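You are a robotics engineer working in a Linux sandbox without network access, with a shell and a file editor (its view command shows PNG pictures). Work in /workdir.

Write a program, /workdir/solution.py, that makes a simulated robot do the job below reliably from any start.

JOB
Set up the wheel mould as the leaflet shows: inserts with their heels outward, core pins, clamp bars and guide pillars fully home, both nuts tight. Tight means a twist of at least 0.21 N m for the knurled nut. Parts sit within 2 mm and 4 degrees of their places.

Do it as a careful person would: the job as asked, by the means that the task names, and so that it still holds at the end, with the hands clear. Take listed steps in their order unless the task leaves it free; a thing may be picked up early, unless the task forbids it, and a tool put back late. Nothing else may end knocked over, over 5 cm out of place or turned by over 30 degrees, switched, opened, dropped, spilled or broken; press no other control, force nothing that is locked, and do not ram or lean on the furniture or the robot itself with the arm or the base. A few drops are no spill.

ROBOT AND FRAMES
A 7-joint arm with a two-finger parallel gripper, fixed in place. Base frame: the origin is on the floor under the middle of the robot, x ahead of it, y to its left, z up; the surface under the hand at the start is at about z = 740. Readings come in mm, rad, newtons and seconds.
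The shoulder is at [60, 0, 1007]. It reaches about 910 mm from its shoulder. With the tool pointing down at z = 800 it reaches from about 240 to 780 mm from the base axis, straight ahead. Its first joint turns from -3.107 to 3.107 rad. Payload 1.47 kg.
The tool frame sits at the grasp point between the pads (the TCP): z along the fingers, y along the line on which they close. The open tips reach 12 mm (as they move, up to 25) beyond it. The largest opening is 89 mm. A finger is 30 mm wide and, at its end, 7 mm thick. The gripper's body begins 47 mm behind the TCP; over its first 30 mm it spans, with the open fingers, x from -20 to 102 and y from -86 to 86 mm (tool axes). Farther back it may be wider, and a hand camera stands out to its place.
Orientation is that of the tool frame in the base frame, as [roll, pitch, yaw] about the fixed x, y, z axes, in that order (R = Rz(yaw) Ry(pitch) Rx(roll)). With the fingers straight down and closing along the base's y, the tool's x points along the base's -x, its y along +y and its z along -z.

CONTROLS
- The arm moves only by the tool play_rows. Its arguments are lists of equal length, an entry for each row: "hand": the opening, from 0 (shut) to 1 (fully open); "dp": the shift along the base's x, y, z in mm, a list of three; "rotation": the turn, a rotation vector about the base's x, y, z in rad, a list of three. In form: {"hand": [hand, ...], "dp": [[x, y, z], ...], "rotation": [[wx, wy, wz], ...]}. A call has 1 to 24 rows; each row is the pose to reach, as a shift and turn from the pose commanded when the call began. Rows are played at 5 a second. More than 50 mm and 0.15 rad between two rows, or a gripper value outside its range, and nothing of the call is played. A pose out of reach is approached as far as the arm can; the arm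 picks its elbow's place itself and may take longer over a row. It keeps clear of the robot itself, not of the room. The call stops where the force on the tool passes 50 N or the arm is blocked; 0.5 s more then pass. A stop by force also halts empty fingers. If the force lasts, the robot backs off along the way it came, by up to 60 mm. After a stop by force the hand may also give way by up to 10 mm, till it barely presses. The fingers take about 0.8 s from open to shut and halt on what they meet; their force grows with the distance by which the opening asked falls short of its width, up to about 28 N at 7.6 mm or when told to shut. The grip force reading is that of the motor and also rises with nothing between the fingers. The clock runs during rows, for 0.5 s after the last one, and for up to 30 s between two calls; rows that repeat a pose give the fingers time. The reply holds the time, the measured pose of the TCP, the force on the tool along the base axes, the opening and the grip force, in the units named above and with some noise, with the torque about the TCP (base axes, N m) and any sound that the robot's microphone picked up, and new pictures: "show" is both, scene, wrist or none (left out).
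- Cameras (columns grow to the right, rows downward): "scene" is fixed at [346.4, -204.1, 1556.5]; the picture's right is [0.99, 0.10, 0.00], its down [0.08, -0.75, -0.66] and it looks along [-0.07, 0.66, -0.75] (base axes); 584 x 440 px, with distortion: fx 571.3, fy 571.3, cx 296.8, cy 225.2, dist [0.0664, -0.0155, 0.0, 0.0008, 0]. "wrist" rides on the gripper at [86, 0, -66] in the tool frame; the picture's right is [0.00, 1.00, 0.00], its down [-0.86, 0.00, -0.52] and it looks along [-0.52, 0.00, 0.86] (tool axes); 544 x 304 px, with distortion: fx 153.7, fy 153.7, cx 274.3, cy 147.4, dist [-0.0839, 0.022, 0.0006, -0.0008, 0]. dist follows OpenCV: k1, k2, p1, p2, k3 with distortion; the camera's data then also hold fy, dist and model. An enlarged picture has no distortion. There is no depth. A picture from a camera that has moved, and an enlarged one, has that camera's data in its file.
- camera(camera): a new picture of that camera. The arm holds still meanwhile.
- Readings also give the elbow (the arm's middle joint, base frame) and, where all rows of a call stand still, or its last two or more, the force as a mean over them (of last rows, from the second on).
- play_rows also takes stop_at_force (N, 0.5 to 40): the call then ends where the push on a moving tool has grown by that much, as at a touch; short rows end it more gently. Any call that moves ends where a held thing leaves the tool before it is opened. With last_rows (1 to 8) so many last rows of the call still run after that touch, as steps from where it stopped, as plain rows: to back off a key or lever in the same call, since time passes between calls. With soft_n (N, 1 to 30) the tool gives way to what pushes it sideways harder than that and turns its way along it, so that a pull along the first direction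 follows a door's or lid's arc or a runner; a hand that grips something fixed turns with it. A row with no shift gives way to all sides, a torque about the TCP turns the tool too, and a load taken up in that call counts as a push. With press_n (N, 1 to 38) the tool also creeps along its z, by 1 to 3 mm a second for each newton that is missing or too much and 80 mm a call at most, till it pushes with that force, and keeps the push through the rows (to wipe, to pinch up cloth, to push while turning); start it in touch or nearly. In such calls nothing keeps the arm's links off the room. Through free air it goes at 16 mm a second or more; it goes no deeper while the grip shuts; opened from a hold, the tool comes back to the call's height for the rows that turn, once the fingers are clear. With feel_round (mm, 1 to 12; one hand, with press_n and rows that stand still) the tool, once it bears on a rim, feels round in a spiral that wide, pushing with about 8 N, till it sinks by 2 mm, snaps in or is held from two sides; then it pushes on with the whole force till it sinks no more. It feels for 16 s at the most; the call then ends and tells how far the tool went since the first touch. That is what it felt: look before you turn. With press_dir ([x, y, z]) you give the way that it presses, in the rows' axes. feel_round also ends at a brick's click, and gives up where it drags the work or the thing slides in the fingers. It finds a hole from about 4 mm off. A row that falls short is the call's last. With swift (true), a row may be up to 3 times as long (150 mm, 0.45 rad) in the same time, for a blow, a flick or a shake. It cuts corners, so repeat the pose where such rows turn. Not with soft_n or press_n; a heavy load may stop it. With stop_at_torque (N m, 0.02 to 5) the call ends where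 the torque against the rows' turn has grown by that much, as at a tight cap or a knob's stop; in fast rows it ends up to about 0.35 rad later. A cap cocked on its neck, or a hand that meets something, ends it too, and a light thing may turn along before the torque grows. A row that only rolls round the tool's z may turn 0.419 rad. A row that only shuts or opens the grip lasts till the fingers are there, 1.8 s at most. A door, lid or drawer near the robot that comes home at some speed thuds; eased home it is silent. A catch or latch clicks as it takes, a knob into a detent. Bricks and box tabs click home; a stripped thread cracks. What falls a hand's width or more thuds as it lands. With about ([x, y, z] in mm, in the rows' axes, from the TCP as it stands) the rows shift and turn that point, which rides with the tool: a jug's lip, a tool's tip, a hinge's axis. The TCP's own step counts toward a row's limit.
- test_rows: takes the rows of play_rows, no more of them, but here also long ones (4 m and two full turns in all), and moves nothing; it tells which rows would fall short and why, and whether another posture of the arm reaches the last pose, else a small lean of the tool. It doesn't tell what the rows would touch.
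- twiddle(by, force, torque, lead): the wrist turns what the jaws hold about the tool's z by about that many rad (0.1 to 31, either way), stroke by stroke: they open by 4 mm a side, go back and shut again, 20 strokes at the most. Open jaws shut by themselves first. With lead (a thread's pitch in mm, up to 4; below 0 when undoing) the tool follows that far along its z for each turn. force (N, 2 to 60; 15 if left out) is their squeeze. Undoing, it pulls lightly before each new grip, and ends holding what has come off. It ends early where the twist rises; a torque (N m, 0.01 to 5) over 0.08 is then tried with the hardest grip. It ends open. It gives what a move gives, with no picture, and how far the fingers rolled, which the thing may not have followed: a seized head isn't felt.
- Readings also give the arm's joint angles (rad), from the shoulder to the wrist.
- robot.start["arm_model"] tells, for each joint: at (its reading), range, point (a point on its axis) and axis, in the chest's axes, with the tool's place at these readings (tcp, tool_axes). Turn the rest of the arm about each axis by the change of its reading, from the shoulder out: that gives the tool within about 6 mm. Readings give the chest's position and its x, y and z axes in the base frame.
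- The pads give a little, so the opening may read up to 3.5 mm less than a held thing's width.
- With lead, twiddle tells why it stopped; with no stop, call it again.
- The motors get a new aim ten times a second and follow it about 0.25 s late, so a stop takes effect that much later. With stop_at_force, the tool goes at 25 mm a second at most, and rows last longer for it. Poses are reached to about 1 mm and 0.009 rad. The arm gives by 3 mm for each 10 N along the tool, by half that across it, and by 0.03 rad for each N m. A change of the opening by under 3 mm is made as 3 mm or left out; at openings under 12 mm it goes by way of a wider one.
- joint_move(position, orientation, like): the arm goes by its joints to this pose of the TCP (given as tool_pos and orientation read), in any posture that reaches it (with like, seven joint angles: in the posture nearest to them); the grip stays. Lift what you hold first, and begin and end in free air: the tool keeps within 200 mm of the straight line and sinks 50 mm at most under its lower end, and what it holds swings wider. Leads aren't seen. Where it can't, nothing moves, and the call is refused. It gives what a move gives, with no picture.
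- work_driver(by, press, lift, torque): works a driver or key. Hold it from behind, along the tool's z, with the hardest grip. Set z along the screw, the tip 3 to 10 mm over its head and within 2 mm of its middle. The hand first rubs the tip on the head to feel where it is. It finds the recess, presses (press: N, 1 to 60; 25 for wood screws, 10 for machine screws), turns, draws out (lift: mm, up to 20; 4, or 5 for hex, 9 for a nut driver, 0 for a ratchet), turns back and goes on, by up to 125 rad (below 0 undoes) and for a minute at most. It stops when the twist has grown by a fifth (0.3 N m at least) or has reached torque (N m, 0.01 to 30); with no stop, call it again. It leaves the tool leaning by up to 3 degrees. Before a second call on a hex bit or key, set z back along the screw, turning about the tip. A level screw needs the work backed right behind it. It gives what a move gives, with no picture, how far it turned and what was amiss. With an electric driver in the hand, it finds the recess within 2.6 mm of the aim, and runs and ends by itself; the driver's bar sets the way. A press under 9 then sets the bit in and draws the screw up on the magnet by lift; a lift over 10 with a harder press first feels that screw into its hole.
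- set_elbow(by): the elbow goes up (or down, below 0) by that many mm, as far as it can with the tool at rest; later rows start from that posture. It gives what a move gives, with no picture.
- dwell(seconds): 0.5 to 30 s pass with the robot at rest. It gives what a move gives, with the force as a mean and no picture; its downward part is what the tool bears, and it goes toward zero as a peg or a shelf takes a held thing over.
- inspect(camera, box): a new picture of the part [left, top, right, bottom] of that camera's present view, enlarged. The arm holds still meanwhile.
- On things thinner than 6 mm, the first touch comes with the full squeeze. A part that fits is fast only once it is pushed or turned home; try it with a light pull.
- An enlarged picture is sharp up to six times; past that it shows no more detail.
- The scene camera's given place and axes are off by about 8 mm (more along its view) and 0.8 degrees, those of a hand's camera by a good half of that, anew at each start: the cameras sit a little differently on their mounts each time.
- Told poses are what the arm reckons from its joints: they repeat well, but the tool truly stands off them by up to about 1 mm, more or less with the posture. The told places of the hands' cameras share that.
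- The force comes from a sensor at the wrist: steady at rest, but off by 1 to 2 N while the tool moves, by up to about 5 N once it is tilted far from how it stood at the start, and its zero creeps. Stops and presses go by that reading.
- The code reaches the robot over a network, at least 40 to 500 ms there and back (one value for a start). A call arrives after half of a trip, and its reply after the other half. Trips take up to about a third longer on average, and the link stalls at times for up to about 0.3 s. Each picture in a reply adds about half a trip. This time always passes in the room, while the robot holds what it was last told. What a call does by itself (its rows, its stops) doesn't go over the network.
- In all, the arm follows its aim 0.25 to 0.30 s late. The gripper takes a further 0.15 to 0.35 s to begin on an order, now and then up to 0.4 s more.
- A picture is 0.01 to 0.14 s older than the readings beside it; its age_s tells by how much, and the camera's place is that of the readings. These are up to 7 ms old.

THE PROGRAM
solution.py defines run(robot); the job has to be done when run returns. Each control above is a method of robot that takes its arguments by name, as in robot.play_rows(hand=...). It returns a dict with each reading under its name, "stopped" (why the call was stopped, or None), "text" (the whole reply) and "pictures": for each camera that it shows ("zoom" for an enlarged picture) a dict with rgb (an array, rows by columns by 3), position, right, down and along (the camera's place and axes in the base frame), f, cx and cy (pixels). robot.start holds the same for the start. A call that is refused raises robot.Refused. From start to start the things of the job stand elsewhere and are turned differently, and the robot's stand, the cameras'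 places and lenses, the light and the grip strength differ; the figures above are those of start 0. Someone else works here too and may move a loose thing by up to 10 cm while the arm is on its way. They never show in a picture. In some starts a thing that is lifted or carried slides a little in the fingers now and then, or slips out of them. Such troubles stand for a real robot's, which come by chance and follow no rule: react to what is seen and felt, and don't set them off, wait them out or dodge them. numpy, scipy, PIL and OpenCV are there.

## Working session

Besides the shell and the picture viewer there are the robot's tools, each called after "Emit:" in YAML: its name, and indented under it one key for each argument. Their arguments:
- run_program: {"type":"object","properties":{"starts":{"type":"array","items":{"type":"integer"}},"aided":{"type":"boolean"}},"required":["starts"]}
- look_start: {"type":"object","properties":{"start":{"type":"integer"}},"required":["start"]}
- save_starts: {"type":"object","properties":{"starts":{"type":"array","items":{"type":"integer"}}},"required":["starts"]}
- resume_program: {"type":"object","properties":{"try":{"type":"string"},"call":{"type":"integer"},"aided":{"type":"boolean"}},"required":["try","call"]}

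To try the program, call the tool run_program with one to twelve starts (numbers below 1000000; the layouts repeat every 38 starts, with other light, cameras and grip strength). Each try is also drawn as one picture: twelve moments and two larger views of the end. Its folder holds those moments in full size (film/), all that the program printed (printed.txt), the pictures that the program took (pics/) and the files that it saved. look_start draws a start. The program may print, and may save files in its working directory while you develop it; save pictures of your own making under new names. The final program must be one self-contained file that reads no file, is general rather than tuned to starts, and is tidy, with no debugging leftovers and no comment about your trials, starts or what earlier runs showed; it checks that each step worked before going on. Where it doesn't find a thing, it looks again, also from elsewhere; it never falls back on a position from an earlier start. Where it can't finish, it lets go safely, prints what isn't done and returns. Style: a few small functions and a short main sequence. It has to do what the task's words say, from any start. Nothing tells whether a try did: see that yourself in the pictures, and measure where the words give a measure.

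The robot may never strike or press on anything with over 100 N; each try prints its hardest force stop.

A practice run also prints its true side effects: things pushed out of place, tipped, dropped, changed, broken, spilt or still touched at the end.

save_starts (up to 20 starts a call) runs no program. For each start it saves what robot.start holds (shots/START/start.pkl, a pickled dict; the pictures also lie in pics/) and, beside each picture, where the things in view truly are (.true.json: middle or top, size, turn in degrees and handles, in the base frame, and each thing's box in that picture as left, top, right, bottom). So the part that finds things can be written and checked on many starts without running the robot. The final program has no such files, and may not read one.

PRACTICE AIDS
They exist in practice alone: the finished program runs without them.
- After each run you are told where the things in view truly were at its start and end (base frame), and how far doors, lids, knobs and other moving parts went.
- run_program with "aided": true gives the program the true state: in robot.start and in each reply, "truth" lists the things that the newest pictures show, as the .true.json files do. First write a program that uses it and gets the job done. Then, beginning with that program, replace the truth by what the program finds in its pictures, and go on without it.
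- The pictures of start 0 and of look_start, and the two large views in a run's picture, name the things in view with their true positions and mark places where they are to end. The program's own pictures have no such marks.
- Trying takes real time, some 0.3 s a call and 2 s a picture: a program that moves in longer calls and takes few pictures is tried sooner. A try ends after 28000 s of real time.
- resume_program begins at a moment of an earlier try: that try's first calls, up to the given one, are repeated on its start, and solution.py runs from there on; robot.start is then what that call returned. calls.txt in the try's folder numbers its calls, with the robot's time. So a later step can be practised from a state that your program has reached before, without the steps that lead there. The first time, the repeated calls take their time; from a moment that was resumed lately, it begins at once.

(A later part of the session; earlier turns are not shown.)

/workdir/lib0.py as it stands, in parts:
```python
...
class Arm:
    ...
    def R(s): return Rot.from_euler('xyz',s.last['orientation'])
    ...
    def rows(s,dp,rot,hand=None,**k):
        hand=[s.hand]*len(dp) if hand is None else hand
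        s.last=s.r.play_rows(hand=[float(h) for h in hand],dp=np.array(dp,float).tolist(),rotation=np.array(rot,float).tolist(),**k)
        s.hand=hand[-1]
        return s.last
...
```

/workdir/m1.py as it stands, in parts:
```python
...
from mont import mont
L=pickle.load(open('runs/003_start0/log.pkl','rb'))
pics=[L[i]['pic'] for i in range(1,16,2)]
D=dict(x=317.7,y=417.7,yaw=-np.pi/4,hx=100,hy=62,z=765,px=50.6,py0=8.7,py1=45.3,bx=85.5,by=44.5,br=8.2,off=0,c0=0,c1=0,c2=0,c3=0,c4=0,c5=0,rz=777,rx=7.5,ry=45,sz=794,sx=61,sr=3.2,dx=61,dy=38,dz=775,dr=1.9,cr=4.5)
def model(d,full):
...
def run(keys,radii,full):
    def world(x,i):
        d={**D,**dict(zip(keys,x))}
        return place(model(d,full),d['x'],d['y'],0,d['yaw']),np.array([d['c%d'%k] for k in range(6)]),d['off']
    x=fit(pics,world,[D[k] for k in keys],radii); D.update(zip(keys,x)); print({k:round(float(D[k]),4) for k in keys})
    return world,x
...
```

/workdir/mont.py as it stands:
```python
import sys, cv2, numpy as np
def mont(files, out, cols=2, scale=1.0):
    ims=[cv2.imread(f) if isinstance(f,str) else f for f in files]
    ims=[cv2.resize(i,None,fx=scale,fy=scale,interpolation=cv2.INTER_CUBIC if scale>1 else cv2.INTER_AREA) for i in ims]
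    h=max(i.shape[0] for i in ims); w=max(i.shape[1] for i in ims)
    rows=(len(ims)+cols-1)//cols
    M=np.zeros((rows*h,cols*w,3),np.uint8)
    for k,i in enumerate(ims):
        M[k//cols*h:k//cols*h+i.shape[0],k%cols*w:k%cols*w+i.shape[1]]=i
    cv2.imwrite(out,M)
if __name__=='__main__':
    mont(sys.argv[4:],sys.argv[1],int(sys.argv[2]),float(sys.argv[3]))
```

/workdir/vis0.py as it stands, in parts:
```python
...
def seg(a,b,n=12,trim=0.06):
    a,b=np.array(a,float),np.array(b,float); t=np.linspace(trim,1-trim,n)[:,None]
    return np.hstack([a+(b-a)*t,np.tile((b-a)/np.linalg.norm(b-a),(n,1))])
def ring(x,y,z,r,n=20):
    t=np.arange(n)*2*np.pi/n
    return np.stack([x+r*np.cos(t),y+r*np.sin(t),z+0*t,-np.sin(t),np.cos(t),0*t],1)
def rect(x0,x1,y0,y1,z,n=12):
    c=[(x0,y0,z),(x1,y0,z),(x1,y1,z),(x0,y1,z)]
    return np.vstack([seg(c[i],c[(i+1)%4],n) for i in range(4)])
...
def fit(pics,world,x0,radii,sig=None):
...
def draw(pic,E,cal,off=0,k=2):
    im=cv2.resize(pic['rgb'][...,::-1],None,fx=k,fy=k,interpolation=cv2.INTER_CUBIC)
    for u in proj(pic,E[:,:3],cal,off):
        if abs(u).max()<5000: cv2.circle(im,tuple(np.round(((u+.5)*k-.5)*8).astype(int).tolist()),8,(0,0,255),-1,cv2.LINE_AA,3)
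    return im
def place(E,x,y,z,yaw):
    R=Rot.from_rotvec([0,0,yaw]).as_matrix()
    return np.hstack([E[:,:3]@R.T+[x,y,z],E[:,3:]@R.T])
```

```bash
cd /workdir; ls runs/004_start0/film; tail -14 runs/004_start0/calls.txt; cat > m2.py <<'E'
import pickle,cv2
from vis0 import *
from mont import mont
exec(open('m1.py').read().split("C=['x'")[0].replace("003_start0","004_start0").replace("range(1,16,2)","range(12)"))
D.update(z=768,rz=780.5,sz=794,dz=777,sx=60,dx=60,bx=85,by=44,br=8,py0=8.4,py1=45.5,c1=3.8,hy=61.5)
C=['x','y','yaw']+['c%d'%k for k in range(6)]
run(C,[20,14,10,6],False)
G=['hx','hy','px','py0','py1','bx','by','br','off']
run(C+G,[6,4,3,2],False)
w,x=run(C+G+['rz','rx','ry','sz','sx','sr','dx','dy','dz','dr','cr'],[6,4,3,2,2],True)
pickle.dump(D,open('D0.pkl','wb'))
allp=pics; D0=dict(D)
for i,p in enumerate(allp):
    pics=[p]; D.update(D0); print(L[i]['p'],L[i]['o'],L[i]['j']); run(['x','y','z','yaw'],[3,2],False)
mont([l['pic']['rgb'][...,::-1] for l in L[12:]],'v/a.png',3,1)
E
time python3 m2.py | grep -v '^n '; python3 mont.py v/b.png 3 0.8 runs/004_start0/film/{09,10,11}*
```

```text
00_0s.png
01_10s.png
02_33s.png
03_45s.png
04_57s.png
05_68s.png
06_86s.png
07_98s.png
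08_110s.png
09_123s.png
10_146s.png
11_160s.png
90 137.9 s play_rows
91 139.4 s play_rows
92 140.4 s play_rows
93 142.0 s play_rows
94 143.7 s play_rows
95 146.4 s play_rows
96 147.9 s play_rows
97 148.9 s play_rows
98 150.5 s play_rows
99 152.2 s play_rows
100 155.4 s play_rows
101 157.4 s play_rows
102 158.8 s play_rows
103 159.8 s play_rows
{'x': 316.8165, 'y': 417.3469, 'yaw': -0.7837, 'c0': 0.6558, 'c1': 4.9669, 'c2': -2.7446, 'c3': -0.0033, 'c4': 0.0134, 'c5': 0.0028}
{'x': 316.8055, 'y': 417.3397, 'yaw': -0.7838, 'c0': 0.2195, 'c1': 4.953, 'c2': -2.7288, 'c3': -0.0021, 'c4': 0.0141, 'c5': 0.0029, 'hx': 99.7776, 'hy': 61.5498, 'px': 50.5262, 'py0': 8.3927, 'py1': 45.5875, 'bx': 85.1041, 'by': 44.2013, 'br': 7.9124, 'off': -0.4327}
{'x': 316.8398, 'y': 417.3392, 'yaw': -0.7835, 'c0': 0.2938, 'c1': 4.9206, 'c2': -2.7415, 'c3': -0.0026, 'c4': 0.0141, 'c5': 0.0029, 'hx': 99.7659, 'hy': 61.5295, 'px': 50.5217, 'py0': 8.3788, 'py1': 45.579, 'bx': 85.1307, 'by': 44.1692, 'br': 7.9131, 'off': -0.3106, 'rz': 780.7739, 'rx': 7.7069, 'ry': 44.9034, 'sz': 794.6335, 'sx': 60.0175, 'sr': 2.8332, 'dx': 59.9696, 'dy': 37.9983, 'dz': 777.4255, 'dr': 1.699, 'cr': 4.3961}
[395.2 439.1 879.6] [3.141, -0.001, 2.356] [1.216, 0.379, -0.335, 1.829, 0.15, 0.956, -1.539]
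{'x': 316.6764, 'y': 417.5162, 'z': 768.1687, 'yaw': -0.7834}
[296.4 340.  880.1] [-3.141, -0.002, 2.358] [1.281, -0.066, -0.316, 2.381, -0.028, 0.822, -1.374]
{'x': 316.7916, 'y': 417.3254, 'z': 768.1622, 'yaw': -0.7824}
[318.  417.3 940.4] [-3.141, -0.002, 2.358] [1.285, 0.098, -0.276, 2.007, 0.031, 1.04, -1.365]
{'x': 316.5885, 'y': 417.379, 'z': 767.6171, 'yaw': -0.7836}
[332.1 404.1 859.8] [3.142, -0.002, 2.356] [1.297, 0.204, -0.33, 2.129, 0.091, 0.819, -1.445]
{'x': 316.9376, 'y': 417.2941, 'z': 767.8318, 'yaw': -0.783}
[337.9 339.7 880.2] [3.14, 0.002, 0.78] [1.3, 0.019, -0.415, 2.288, 0.007, 0.84, 0.099]
{'x': 316.7879, 'y': 417.3122, 'z': 767.9966, 'yaw': -0.7841}
[240.4 438.6 880.1] [3.138, 0.002, 0.787] [1.426, 0.129, -0.25, 2.155, 0.038, 0.864, 0.365]
{'x': 317.029, 'y': 417.4222, 'z': 768.0699, 'yaw': -0.7837}
[318.  417.3 939.6] [3.138, 0.001, 0.787] [1.314, 0.101, -0.305, 2.005, 0.033, 1.042, 0.206]
{'x': 316.781, 'y': 417.2741, 'z': 767.9936, 'yaw': -0.7835}
[303.3 404.3 859.8] [-3.138, -0.003, 0.787] [1.3, 0.152, -0.278, 2.194, 0.063, 0.798, 0.195]
{'x': 316.9373, 'y': 417.1923, 'z': 767.9226, 'yaw': -0.7832}
[240.3 396.4 880.5] [-3.135, 0.001, -0.785] [1.384, -0.002, -0.239, 2.311, -0.002, 0.824, 1.93]
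{'x': 316.6705, 'y': 417.178, 'z': 768.1818, 'yaw': -0.7843}
[338.6 495.2 879.5] [3.138, 0.002, -0.785] [1.332, 0.431, -0.318, 1.751, 0.161, 0.988, 1.737]
{'x': 316.8919, 'y': 417.4553, 'z': 768.1198, 'yaw': -0.7843}
[317.4 417.9 940. ] [3.14, -0.002, -0.785] [1.356, 0.103, -0.347, 2.004, 0.038, 1.042, 1.777]
{'x': 316.787, 'y': 417.4181, 'z': 768.0121, 'yaw': -0.7848}
[304.1 432.3 860.5] [3.14, -0.002, -0.786] [1.351, 0.232, -0.305, 2.087, 0.091, 0.834, 1.777]
{'x': 316.8145, 'y': 417.5319, 'z': 767.838, 'yaw': -0.7834}
real	0m8.577s
user	0m13.850s
sys	0m0.080s
```

View /workdir/v/a.png

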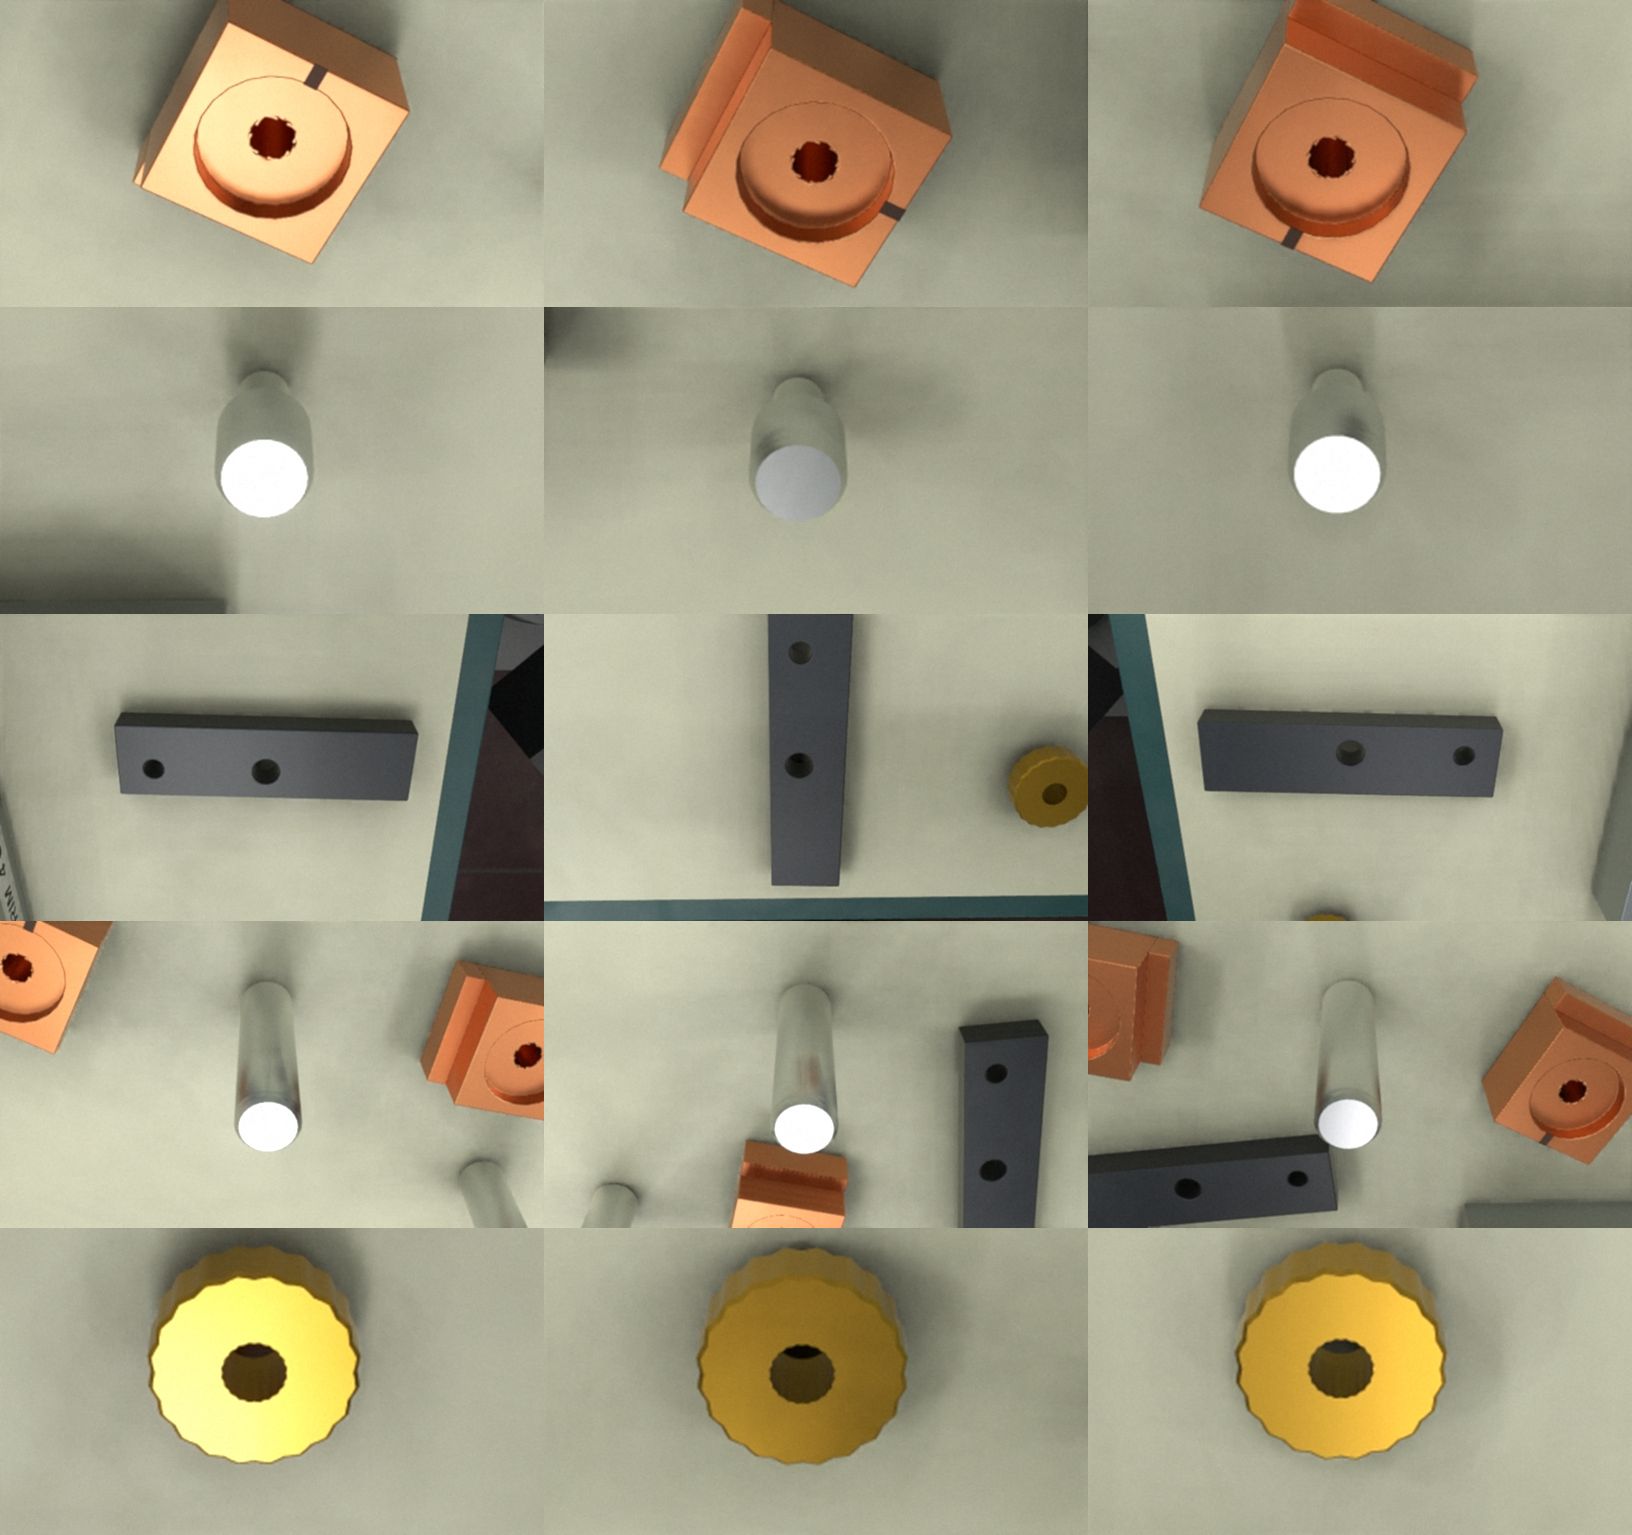

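View /workdir/v/b.png

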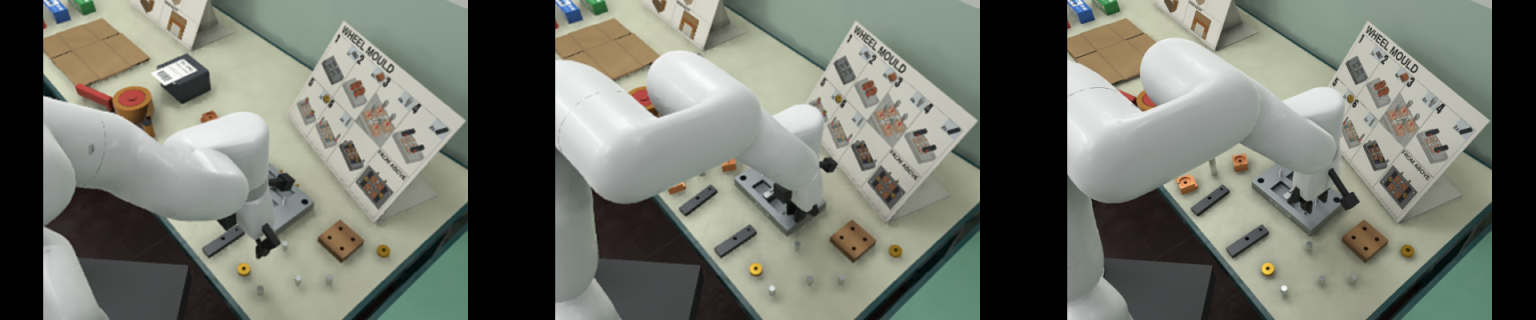

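```bash
cd /workdir; cat > m3.py <<'E'
import pickle,cv2
from vis0 import *
from mont import mont
L=pickle.load(open('runs/004_start0/log.pkl','rb')); D0=pickle.load(open('D0.pkl','rb'))
cal=np.array([D0['c%d'%k] for k in range(6)]); off=D0['off']
ims=[]
def go(idx,D,model,k0,radii=(25,15,8)):
    pics=[L[i]['pic'] for i in idx]
    for keys,rr in ((k0,radii),(list(D),(8,5,3,2))):
        def world(x,i):
            d={**D,**dict(zip(keys,x))}
            return place(model(d),d['x'],d['y'],d['z'],d.get('yaw',0)),cal,off
        x=fit(pics,world,[D[k] for k in keys],rr); D.update(zip(keys,x))
    print({k:round(float(v),3) for k,v in D.items()})
    ims.extend(draw(pics[i],*world(x,i),k=1) for i in range(3))
y=np.radians(107)
go([12,13,14],dict(x=179-3*np.cos(y),y=508-3*np.sin(y),z=766,yaw=y,h=18,R=14,r=4.2,dz=-4,hz=-12,hx=24),lambda d:np.vstack([rect(-d['h'],d['h'],-d['h'],d['h'],0),ring(0,0,0,d['R']),ring(0,0,d['dz'],d['r']),seg((d['hx'],-18,d['hz']),(d['hx'],18,d['hz']))]),['x','y','z','yaw'])
go([15,16,17],dict(x=368,y=271,z=770,r=6),lambda d:ring(0,0,0,d['r'],40),['x','y','z'])
go([18,19,20],dict(x=231,y=280,z=752,yaw=np.radians(133),hx=13,hy=50,ox=4,r=4.7,oy=38,r2=3.5),lambda d:np.vstack([rect(-d['hx'],d['hx'],-d['hy'],d['hy'],0),ring(d['ox'],0,0,d['r']),ring(d['ox'],d['oy'],0,d['r2']),ring(d['ox'],-d['oy'],0,d['r2'])]),['x','y','z','yaw'],(10,6))
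go([21,22,23],dict(x=117,y=471,z=810,r=7),lambda d:ring(0,0,0,d['r'],40),['x','y','z'])
go([24,25,26],dict(x=283,y=213,z=754,R=13.5,r=4.2),lambda d:np.vstack([ring(0,0,0,d['r'],30),ring(0,0,0,d['R'],41)]),['x','y','z'])
mont(ims,'v/a.png',3,1)
E
python3 m3.py | grep -v '^n '
```

```text
{'x': 178.469, 'y': 504.735, 'z': 766.623, 'yaw': 1.87, 'h': 17.725, 'R': 14.101, 'r': 4.042, 'dz': -4.745, 'hz': -11.63, 'hx': 23.868}
{'x': 366.908, 'y': 270.803, 'z': 771.1, 'r': 6.034}
{'x': 229.816, 'y': 280.068, 'z': 753.09, 'yaw': 2.329, 'hx': 12.487, 'hy': 49.641, 'ox': 2.754, 'r': 4.706, 'oy': 37.734, 'r2': 3.447}
{'x': 115.815, 'y': 471.087, 'z': 810.67, 'r': 6.881}
{'x': 282.3, 'y': 212.466, 'z': 754.775, 'R': 13.416, 'r': 4.204}
```

View /workdir/v/a.png

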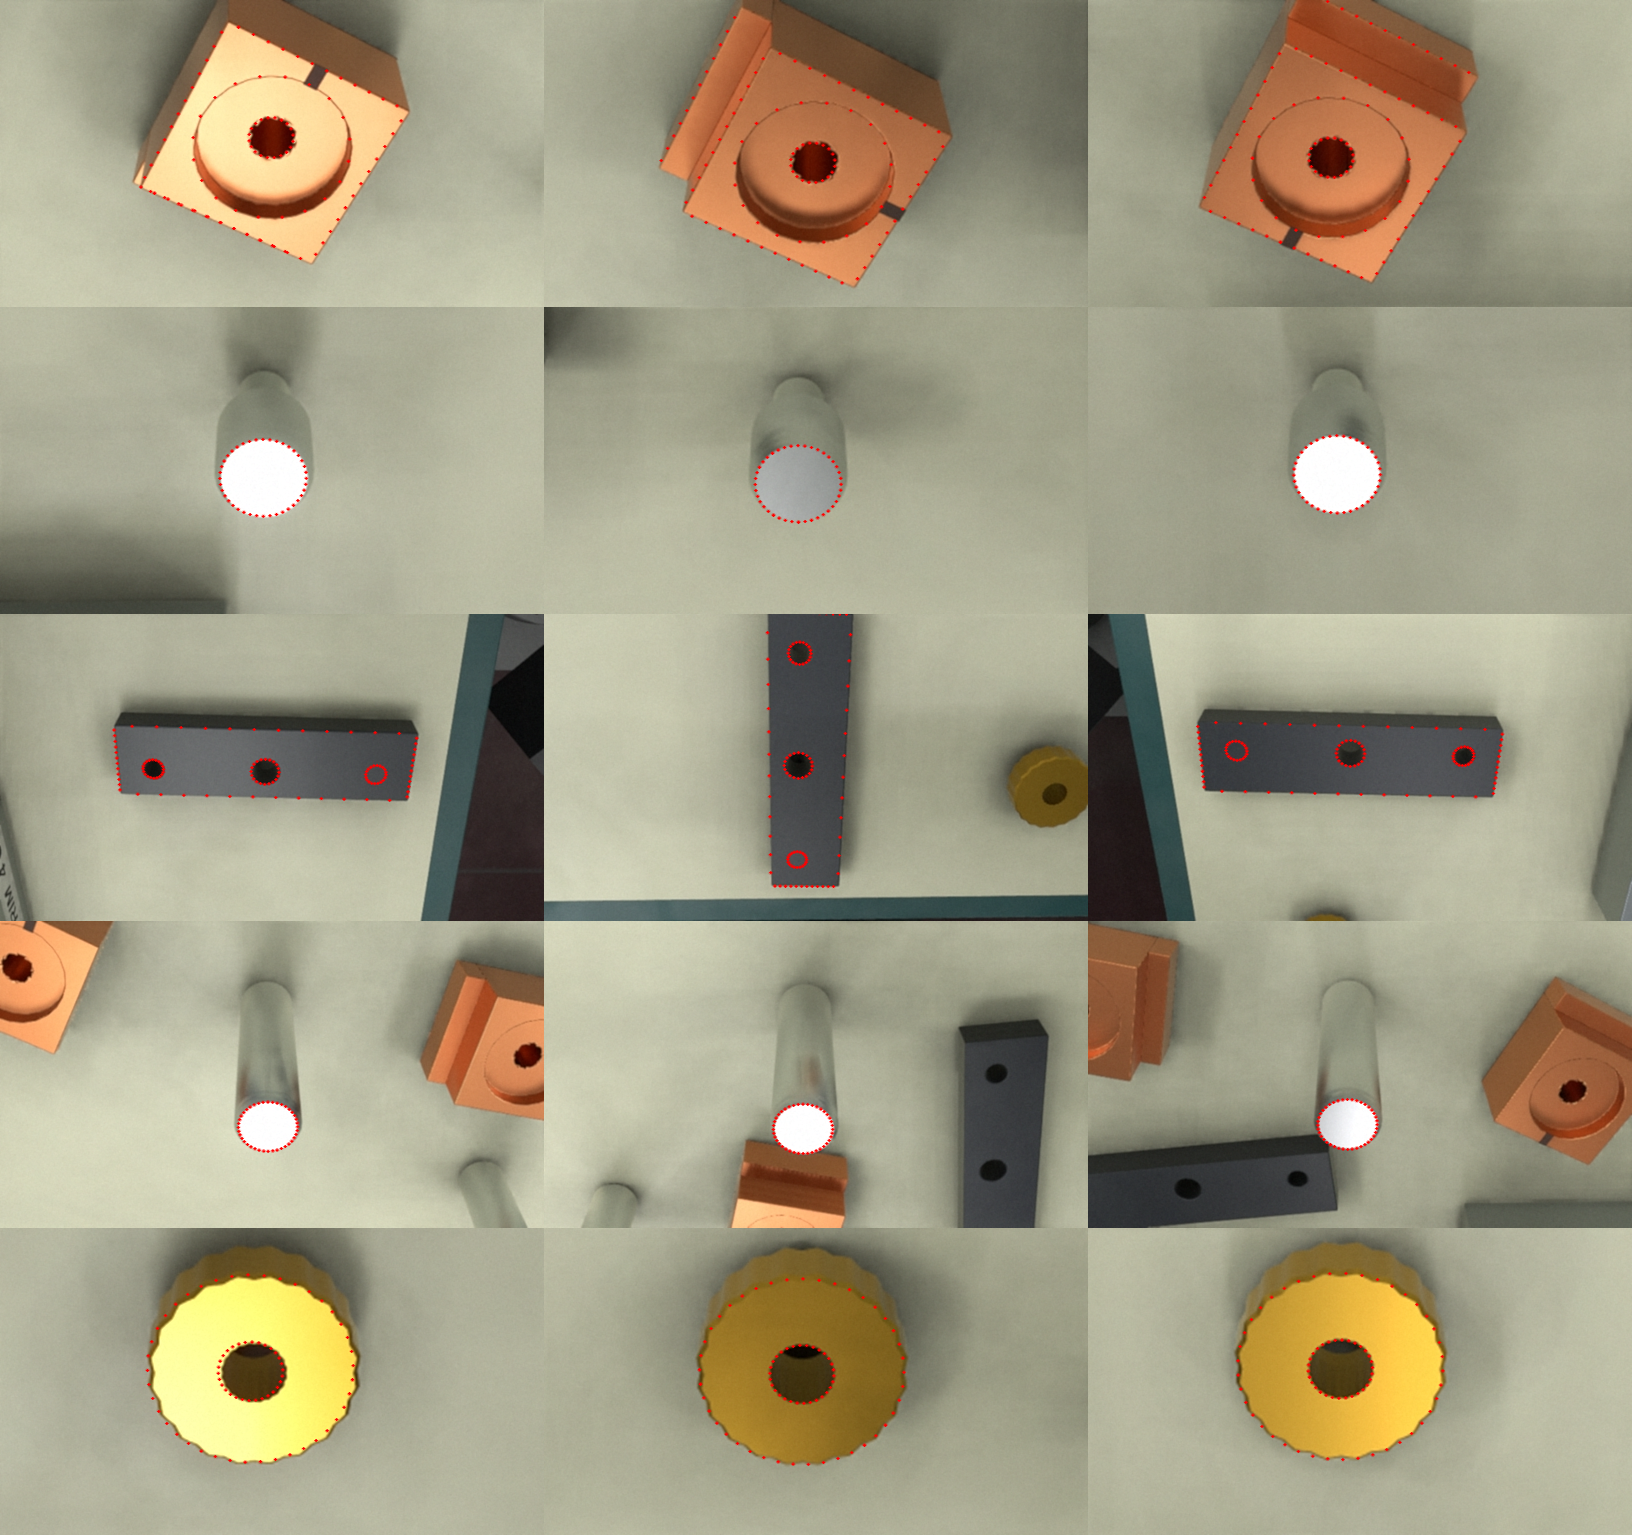

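```bash
cd /workdir; cp lib0.py solution.py; cat >> solution.py <<'E'
def run(robot):
    a=Arm(robot)
    np.set_printoptions(precision=2,suppress=True,linewidth=200)
    a.go([420,330,900],0.6)
    a.go([420,330,850],0.6)
    p0=a.p; R0=a.R; cmd=np.zeros(3); jj=np.array(a.last['joint angles'])
    def mv(d,n=1,hold=0,**k):
        nonlocal cmd,jj
        d=np.array(d,float); t0=a.last['time']
        a.rows([d*(i+1)/n for i in range(n)]+[d]*hold,[[0,0,0]]*(n+hold),**k); cmd=cmd+d
        j=np.array(a.last['joint angles'])
        print(d,n,hold,'err',a.p-p0-cmd,'rot',(a.R*R0.inv()).as_rotvec()*1000,'F',a.last['contact_force'],'dj',((j-jj)*1000).round(),round(a.last['time']-t0,1)); jj=j
    for i in range(3): mv([0,0,0],1)
    for i in range(5): mv([.3,0,0])
    for i in range(5): mv([-.3,0,0])
    for i in range(4): mv([0,.3,0])
    for i in range(4): mv([0,-.3,0])
    for i in range(4): mv([0,0,-3])
    for i in range(3): mv([0,0,10],4)
    for i in range(3): mv([0,0,-10],4,2)
    for i in range(2): mv([0,0,10],4,stop_at_force=5)
    for i in range(2): mv([0,0,-10],4,stop_at_force=5)
    a.go([480,430,850],0.6+np.pi)
    for h in (0,0.15,0.3,0.42,0.6,1):
        a.go([450,420,785],None,hand=h)
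        a.rows([[0,0,0]]*4,[[0,0,0]]*4)
        r=a.go([450,420,745],None,step=2,stop_at_force=4)
        print(h,r['tool_pos'],r['contact_force'],r['opening'])
        if h==0:
            for i in range(4):
                r=a.rows([[0,0,-1]]*3,[[0,0,0]]*3); print('   ',r['tool_pos'],r['contact_force'],r['orientation'])
E
sed -i 's/a.go(\[480,430,850\],0.6+np.pi)/a.go([450,400,850],-0.785)/; s/\[450,420,/[450,400,/g' solution.py
```

```text
(no output)
```

Emit:
run_program:
  starts: [0]

```text
start 0: the program ran to its end; ended at 89 s after 60 calls; force stops 0; side effects: md bolster is still touched; picture: runs/005_start0/film.png
truly, at the start (base frame, mm): cavity insert middle [216.0, 623.0, 753.0], turned -172.0 degrees; core pin middle [397.0, 193.0, 755.0], turned 119.0 degrees; cavity insert middle [179.0, 508.0, 753.0], turned 107.0 degrees; core pin middle [368.0, 271.0, 755.0], turned -170.0 degrees; cavity insert middle [135.0, 669.0, 753.0], turned -144.0 degrees; core pin middle [462.0, 200.0, 755.0], turned -81.0 degrees; cavity insert middle [59.0, 424.0, 753.0], turned 33.0 degrees; core pin middle [322.0, 164.0, 755.0], turned -140.0 degrees; clamp bar middle [125.0, 385.0, 746.0], turned 141.0 degrees; guide pillar middle [117.0, 471.0, 775.0], turned -82.0 degrees; clamp bar middle [231.0, 280.0, 746.0], turned 133.0 degrees; guide pillar middle [13.0, 466.0, 775.0], turned -10.0 degrees; knurled nut middle [283.0, 213.0, 747.0], turned 117.0 degrees; knurled nut middle [583.0, 284.0, 747.0], turned 136.0 degrees; mould bolster middle [323.0, 423.0, 767.0], turned -45.0 degrees; red tape gun middle [-125.0, 702.0, 769.0], turned -25.0 degrees
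truly, at the end (base frame, mm): cavity insert middle [216.0, 623.0, 753.0], turned -172.0 degrees; core pin middle [397.0, 193.0, 755.0], turned 119.0 degrees; cavity insert middle [179.0, 508.0, 753.0], turned 107.0 degrees; core pin middle [368.0, 271.0, 755.0], turned -170.0 degrees; core pin middle [462.0, 200.0, 755.0], turned -81.0 degrees; cavity insert middle [59.0, 424.0, 753.0], turned 33.0 degrees; core pin middle [322.0, 164.0, 755.0], turned -140.0 degrees; clamp bar middle [125.0, 385.0, 746.0], turned 141.0 degrees; guide pillar middle [117.0, 471.0, 775.0], turned -82.0 degrees; clamp bar middle [231.0, 280.0, 746.0], turned 133.0 degrees; guide pillar middle [13.0, 466.0, 775.0], turned -10.0 degrees; knurled nut middle [283.0, 213.0, 747.0], turned 117.0 degrees; knurled nut middle [583.0, 284.0, 747.0], turned 136.0 degrees; core pin holder middle [491.0, 301.0, 750.0], turned -45.0 degrees; mould bolster middle [323.0, 423.0, 767.0], turned -45.0 degrees; mould leaflet middle [545.0, 587.0, 873.0], turned -59.0 degrees
] 4 0 err [ 0.2 -0.2  0.1] rot [ 1.14 -1.64 -0.  ] F [0.4, -0.2, -0.2] dj [  0. -16.  -2. -10.  -9.  27.   5.] 1.6
[  0.   0. -10.] 4 2 err [ 0.1 -0.2 -0.6] rot [ 1.14 -1.64 -0.  ] F [0.2, 0.0, -0.1] dj [ -4.  19.   6.   8.   9. -28.  -5.] 2.1
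[  0.   0. -10.] 4 2 err [ 0.1 -0.3 -0.3] rot [ 1.14 -1.64 -0.  ] F [0.3, 0.1, -0.2] dj [ -3.  18.   5.  11.   7. -25.  -7.] 2.0
[  0.   0. -10.] 4 2 err [ 0.2 -0.3 -0.4] rot [ 1.14 -1.64 -0.  ] F [0.0, 0.2, -0.1] dj [ -5.  19.   3.   5.  10. -26.  -5.] 2.0
[ 0.  0. 10.] 4 0 err [ 0.4 -0.2  0.2] rot [ 1.14 -1.64 -0.  ] F [0.1, 0.1, -0.3] dj [  1. -19.  -1.  -7. -10.  26.   7.] 1.7
[ 0.  0. 10.] 4 0 err [ 0.1  0.2 -0.3] rot [ 1.14 -1.64 -0.  ] F [0.5, -0.1, -0.1] dj [  0. -19.   0.  -9. -11.  26.   7.] 1.6
[  0.   0. -10.] 4 0 err [ 0.4  0.1 -0.1] rot [ 1.14 -1.64 -0.  ] F [0.0, 0.2, 0.1] dj [ -3.  19.   5.   7.   9. -26.  -6.] 1.6
[  0.   0. -10.] 4 0 err [ 0.1  0.3 -0.1] rot [ 1.14 -1.64 -0.  ] F [0.3, 0.1, 0.1] dj [ -5.  19.   5.   7.   9. -24.  -7.] 1.6
stopped stopped in row 14: the force on the tool changed by as much as was asked; the commanded pose now lies on the row's line, as far along as the tool got
0 [450.2, 399.7, 764.2] [-0.2, 0.1, 0.9] 0.0
    [450.3, 399.8, 764.2] [-0.1, 0.1, 2.8] [3.138, 0.002, -0.79]
    [450.3, 399.8, 764.2] [-1.2, -0.7, 4.8] [3.138, 0.002, -0.79]
    [450.3, 399.8, 764.2] [-1.8, -1.5, 6.8] [3.138, 0.002, -0.79]
    [450.3, 399.8, 764.2] [-2.9, -2.1, 8.7] [3.138, 0.002, -0.79]
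stopped stopped in row 5: the force on the tool changed by as much as was asked; the commanded pose now lies on the row's line, as far along as the tool got
0.15 [450.7, 400.7, 775.2] [1.4, 1.4, -0.8] 12.8
stopped stopped in row 4: the force on the tool changed by as much as was asked; the commanded pose now lies on the row's line, as far along as the tool got
0.3 [450.7, 399.7, 781.9] [2.4, 1.2, -0.5] 26.5
stopped stopped in row 4: the force on the tool changed by as much as was asked; the commanded pose now lies on the row's line, as far along as the tool got
0.42 [449.0, 400.9, 782.9] [2.7, 1.6, 0.0] 37.5
stopped stopped in row 3: the force on the tool changed by as much as was asked; the commanded pose now lies on the row's line, as far along as the tool got
0.6 [450.5, 399.5, 787.3] [0.7, 0.9, 1.9] 54.0
stopped stopped in row 4: the force on the tool changed by as much as was asked; the commanded pose now lies on the row's line, as far along as the tool got
1 [449.5, 398.9, 780.2] [-0.3, 0.0, 0.6] 88.8
```

```bash
cd /workdir; head -30 runs/005_start0/printed.txt
```

```text
[0. 0. 0.] 1 0 err [ 0.1  0.  -0.3] rot [ 0.57 -0.82 -0.  ] F [0.3, 0.1, -0.1] dj [ 0.  0.  0.  1.  0. -4.  0.] 1.0
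[0. 0. 0.] 1 0 err [ 0.1  0.  -0.3] rot [ 0.57 -0.82 -0.  ] F [0.1, 0.2, 0.0] dj [0. 0. 0. 0. 0. 0. 0.] 1.0
[0. 0. 0.] 1 0 err [ 0.1  0.  -0.3] rot [ 0.57 -0.82 -0.  ] F [0.1, 0.2, 0.2] dj [0. 0. 0. 0. 0. 0. 0.] 1.1
[0.3 0.  0. ] 1 0 err [-0.2  0.  -0.3] rot [ 0.57 -0.82 -0.  ] F [0.2, 0.1, -0.2] dj [0. 0. 0. 0. 0. 0. 0.] 1.0
[0.3 0.  0. ] 1 0 err [-0.5  0.  -0.3] rot [ 0.57 -0.82 -0.  ] F [0.2, 0.1, -0.2] dj [0. 0. 0. 0. 0. 0. 0.] 1.1
[0.3 0.  0. ] 1 0 err [ 0.5  0.1 -0.4] rot [ 0.57 -0.82 -0.  ] F [0.1, 0.1, -0.2] dj [-2.  2.  0. -3.  0.  2. -2.] 1.0
[0.3 0.  0. ] 1 0 err [ 0.2  0.1 -0.4] rot [ 0.57 -0.82 -0.  ] F [0.1, 0.0, 0.0] dj [0. 0. 0. 0. 0. 0. 0.] 1.1
[0.3 0.  0. ] 1 0 err [-0.1  0.1 -0.4] rot [ 0.57 -0.82 -0.  ] F [0.3, -0.1, -0.1] dj [0. 0. 0. 0. 0. 0. 0.] 1.0
[-0.3  0.   0. ] 1 0 err [ 0.2  0.1 -0.4] rot [ 0.57 -0.82 -0.  ] F [0.2, 0.0, -0.1] dj [0. 0. 0. 0. 0. 0. 0.] 1.0
[-0.3  0.   0. ] 1 0 err [ 0.5  0.1 -0.4] rot [ 0.57 -0.82 -0.  ] F [0.2, 0.0, 0.0] dj [0. 0. 0. 0. 0. 0. 0.] 1.0
[-0.3  0.   0. ] 1 0 err [ 0.8  0.1 -0.4] rot [ 0.57 -0.82 -0.  ] F [0.0, -0.2, -0.2] dj [0. 0. 0. 0. 0. 0. 0.] 1.1
[-0.3  0.   0. ] 1 0 err [-0.2  0.  -0.4] rot [ 0.57 -0.82 -0.  ] F [0.2, 0.1, 0.0] dj [ 2. -2.  0.  3.  0. -2.  2.] 1.0
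[-0.3  0.   0. ] 1 0 err [ 0.2 -0.1 -0.4] rot [ 0.57 -0.82 -0.  ] F [0.2, 0.1, -0.1] dj [0. 0. 0. 0. 0. 0. 0.] 1.1
[0.  0.3 0. ] 1 0 err [ 0.2 -0.4 -0.4] rot [ 0.57 -0.82 -0.  ] F [-0.2, 0.2, 0.1] dj [0. 0. 0. 0. 0. 0. 0.] 1.0
[0.  0.3 0. ] 1 0 err [-0.1  0.5 -0.5] rot [ 0.57 -0.82 -0.  ] F [0.1, 0.2, 0.0] dj [ 0.  2.  2. -3.  0.  2.  2.] 1.1
[0.  0.3 0. ] 1 0 err [ 0.   0.1 -0.5] rot [ 0.57 -0.82 -0.  ] F [0.3, 0.0, 0.1] dj [ 0.  0.  0.  0.  0. -2.  0.] 1.0
[0.  0.3 0. ] 1 0 err [ 0.  -0.2 -0.5] rot [ 0.57 -0.82 -0.  ] F [0.1, 0.0, -0.1] dj [0. 0. 0. 0. 0. 0. 0.] 1.0
[ 0.  -0.3  0. ] 1 0 err [ 0.   0.1 -0.5] rot [ 0.57 -0.82 -0.  ] F [0.1, 0.3, 0.0] dj [0. 0. 0. 0. 0. 0. 0.] 1.1
[ 0.  -0.3  0. ] 1 0 err [ 0.   0.4 -0.5] rot [ 0.57 -0.82 -0.  ] F [0.2, 0.3, 0.0] dj [0. 0. 0. 0. 0. 0. 0.] 1.0
[ 0.  -0.3  0. ] 1 0 err [-0.1  0.3 -0.6] rot [ 0.57 -0.82 -0.  ] F [0.2, 0.2, 0.3] dj [ 0. -2.  0.  2.  0.  0. -2.] 1.1
[ 0.  -0.3  0. ] 1 0 err [ 0.2  0.1 -0.5] rot [ 0.57 -0.82 -0.  ] F [0.4, 0.4, 0.0] dj [0. 0. 0. 1. 0. 0. 0.] 1.0
[ 0.  0. -3.] 1 0 err [ 0.2  0.1 -0.2] rot [ 0.57 -0.82 -0.  ] F [0.4, 0.1, 0.0] dj [-2.  5.  0.  2.  2. -8. -2.] 1.0
[ 0.  0. -3.] 1 0 err [ 0.3  0.2 -0.5] rot [ 0.57 -0.82 -0.  ] F [0.1, 0.2, 0.0] dj [-1.  7.  1.  2.  3. -7. -2.] 1.1
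[ 0.  0. -3.] 1 0 err [ 0.   0.1 -0.7] rot [ 0.57 -0.82 -0.  ] F [0.1, 0.1, -0.1] dj [-2.  6.  2.  3.  4. -7. -3.] 1.0
[ 0.  0. -3.] 1 0 err [ 0.3  0.  -0.6] rot [ 0.57 -0.82 -0.  ] F [0.5, -0.1, -0.2] dj [-2.  5.  2.  2.  2. -9. -2.] 1.0
[ 0.  0. 10.] 4 0 err [ 0.3  0.  -0.2] rot [ 0.57 -0.82 -0.  ] F [0.3, 0.1, -0.1] dj [  2. -19.  -2.  -7. -11.  26.   9.] 1.7
[ 0.  0. 10.] 4 0 err [-0.1 -0.1  0.4] rot [ 2.28 -3.29 -0.  ] F [0.2, 0.0, -0.5] dj [  0. -23.   0.  -7. -10.  26.   7.] 1.6
[ 0.  0. 10.] 4 0 err [ 0.2 -0.2  0.1] rot [ 1.14 -1.64 -0.  ] F [0.4, -0.2, -0.2] dj [  0. -16.  -2. -10.  -9.  27.   5.] 1.6
[  0.   0. -10.] 4 2 err [ 0.1 -0.2 -0.6] rot [ 1.14 -1.64 -0.  ] F [0.2, 0.0, -0.1] dj [ -4.  19.   6.   8.   9. -28.  -5.] 2.1
[  0.   0. -10.] 4 2 err [ 0.1 -0.3 -0.3] rot [ 1.14 -1.64 -0.  ] F [0.3, 0.1, -0.2] dj [ -3.  18.   5.  11.   7. -25.  -7.] 2.0
```

```bash
cd /workdir; cat > lay.py <<'E'
import json,numpy as np,cv2,sys
from mont import mont
ims=[]
for s in range(20):
    t=json.load(open(f'shots/{s}/pics/000_scene.true.json'))['things']+json.load(open(f'shots/{s}/pics/000_wrist.true.json'))['things']
    t=list({(x['name'],tuple(x['centre'])):x for x in t}.values())
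    b=[x for x in t if x['name']=='mould bolster']
    if not b: continue
    b=b[0]; a=np.radians(b['yaw']); R=np.array([[np.cos(a),np.sin(a)],[-np.sin(a),np.cos(a)]])
    im=np.full((300,440,3),255,np.uint8); polys=[]
    col={'cavity insert':(0,100,255),'core pin':(255,0,0),'clamp bar':(0,0,0),'guide pillar':(255,0,255),'knurled nut':(0,200,200)}
    for x in t:
        c=R@(np.array(x['centre'][:2])-b['centre'][:2]); P=cv2.boxPoints((tuple(c),tuple(x['size'][:2]),x['yaw']-b['yaw']))
        cv2.polylines(im,[(P*[.5,-.5]+[250,130]).astype(np.int32)],True,col.get(x['name'],(120,120,120)),1)
        polys.append((x['name'],P,c))
    o=R@(-np.array(b['centre'][:2])); cv2.circle(im,tuple((o*[.5,-.5]+[250,130]).astype(int).tolist()),150,(0,200,0)); cv2.putText(im,str(s),(5,20),0,.6,(0,0,0))
    ims.append(im)
    g=[]
    for i,(n,P,c) in enumerate(polys):
        if n in col:
            d=min((min(-cv2.pointPolygonTest(Q,tuple(map(float,p)),True) for p in np.vstack([np.linspace(P[k],P[(k+1)%4],8) for k in range(4)])),m) for j,(m,Q,_) in enumerate(polys) if j!=i)
            g.append((round(d[0]),n[-4:],d[1][-4:]))
    C=np.array([c for n,P,c in polys if n in col]); r=[np.hypot(*x['centre'][:2]) for x in t if x['name'] in col]
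    print(s,sorted(g)[:4],C.min(0).round(),C.max(0).round(),round(min(r)),round(max(r)))
mont(ims,'v/a.png',4,1)
E
python3 lay.py
```

```text
0 [(31, ' pin', 'ster'), (31, 'llar', 'sert'), (31, 'sert', 'llar'), (35, 'sert', 'ster')] [-307. -189.] [282.  86.] 354 682
1 [(23, 'sert', 'ster'), (27, ' pin', 'ster'), (29, 'llar', 'sert'), (29, 'sert', 'llar')] [-299. -158.] [280. 174.] 420 795
2 [(28, ' pin', 'lder'), (31, ' pin', ' pin'), (33, ' bar', 'sert'), (33, 'sert', ' bar')] [-277. -184.] [305. 126.] 478 802
3 [(16, ' nut', 'ster'), (23, ' bar', ' nut'), (23, ' nut', ' bar'), (27, 'sert', 'ster')] [-307. -215.] [246. 129.] 314 631
4 [(16, ' pin', 'lder'), (25, ' pin', ' pin'), (25, ' pin', ' pin'), (25, ' pin', 'lder')] [-261. -179.] [298. 151.] 425 821
5 [(20, 'llar', 'ster'), (22, 'sert', 'ster'), (25, ' nut', ' pin'), (25, ' pin', ' nut')] [-288. -214.] [287. 205.] 320 775
8 [(16, ' pin', 'ster'), (22, ' bar', 'ster'), (22, ' pin', 'sert'), (22, 'sert', ' pin')] [-356. -199.] [281.  95.] 433 799
9 [(18, ' pin', 'lder'), (20, ' nut', ' nut'), (20, ' nut', ' nut'), (27, ' pin', 'ster')] [-275. -197.] [268. 105.] 355 722
10 [(16, ' pin', 'ster'), (19, ' pin', 'ster'), (20, ' bar', 'ster'), (22, 'sert', ' bar')] [-306. -208.] [272. 123.] 453 786
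11 [(16, ' nut', 'ster'), (17, ' pin', 'ster'), (18, ' bar', 'sert'), (18, 'sert', ' bar')] [-295. -188.] [294.  99.] 344 721
12 [(23, ' pin', 'ster'), (28, 'sert', 'sert'), (28, 'sert', 'sert'), (30, ' pin', 'lder')] [-325. -183.] [288. 156.] 353 768
13 [(15, ' pin', 'ster'), (22, 'sert', 'lder'), (26, ' bar', 'sert'), (27, ' pin', ' pin')] [-231. -198.] [230. 125.] 355 749
15 [(20, 'llar', 'ster'), (21, ' pin', 'ster'), (21, 'sert', 'sert'), (21, 'sert', 'sert')] [-288. -206.] [257. 124.] 406 726
16 [(18, ' pin', 'lder'), (30, ' bar', ' pin'), (30, ' nut', 'lder'), (30, ' pin', ' bar')] [-305. -188.] [270. 127.] 390 715
17 [(14, ' bar', 'ster'), (15, ' pin', 'ster'), (17, ' bar', ' pin'), (19, 'llar', ' bar')] [-288. -211.] [282.  89.] 465 814
18 [(25, ' bar', 'llar'), (25, 'llar', ' bar'), (25, 'sert', 'llar'), (26, ' pin', 'ster')] [-310. -180.] [265. 122.] 416 796
19 [(18, ' nut', ' pin'), (18, ' pin', ' nut'), (19, 'llar', 'sert'), (19, 'sert', 'llar')] [-295. -170.] [276. 112.] 358 639
```

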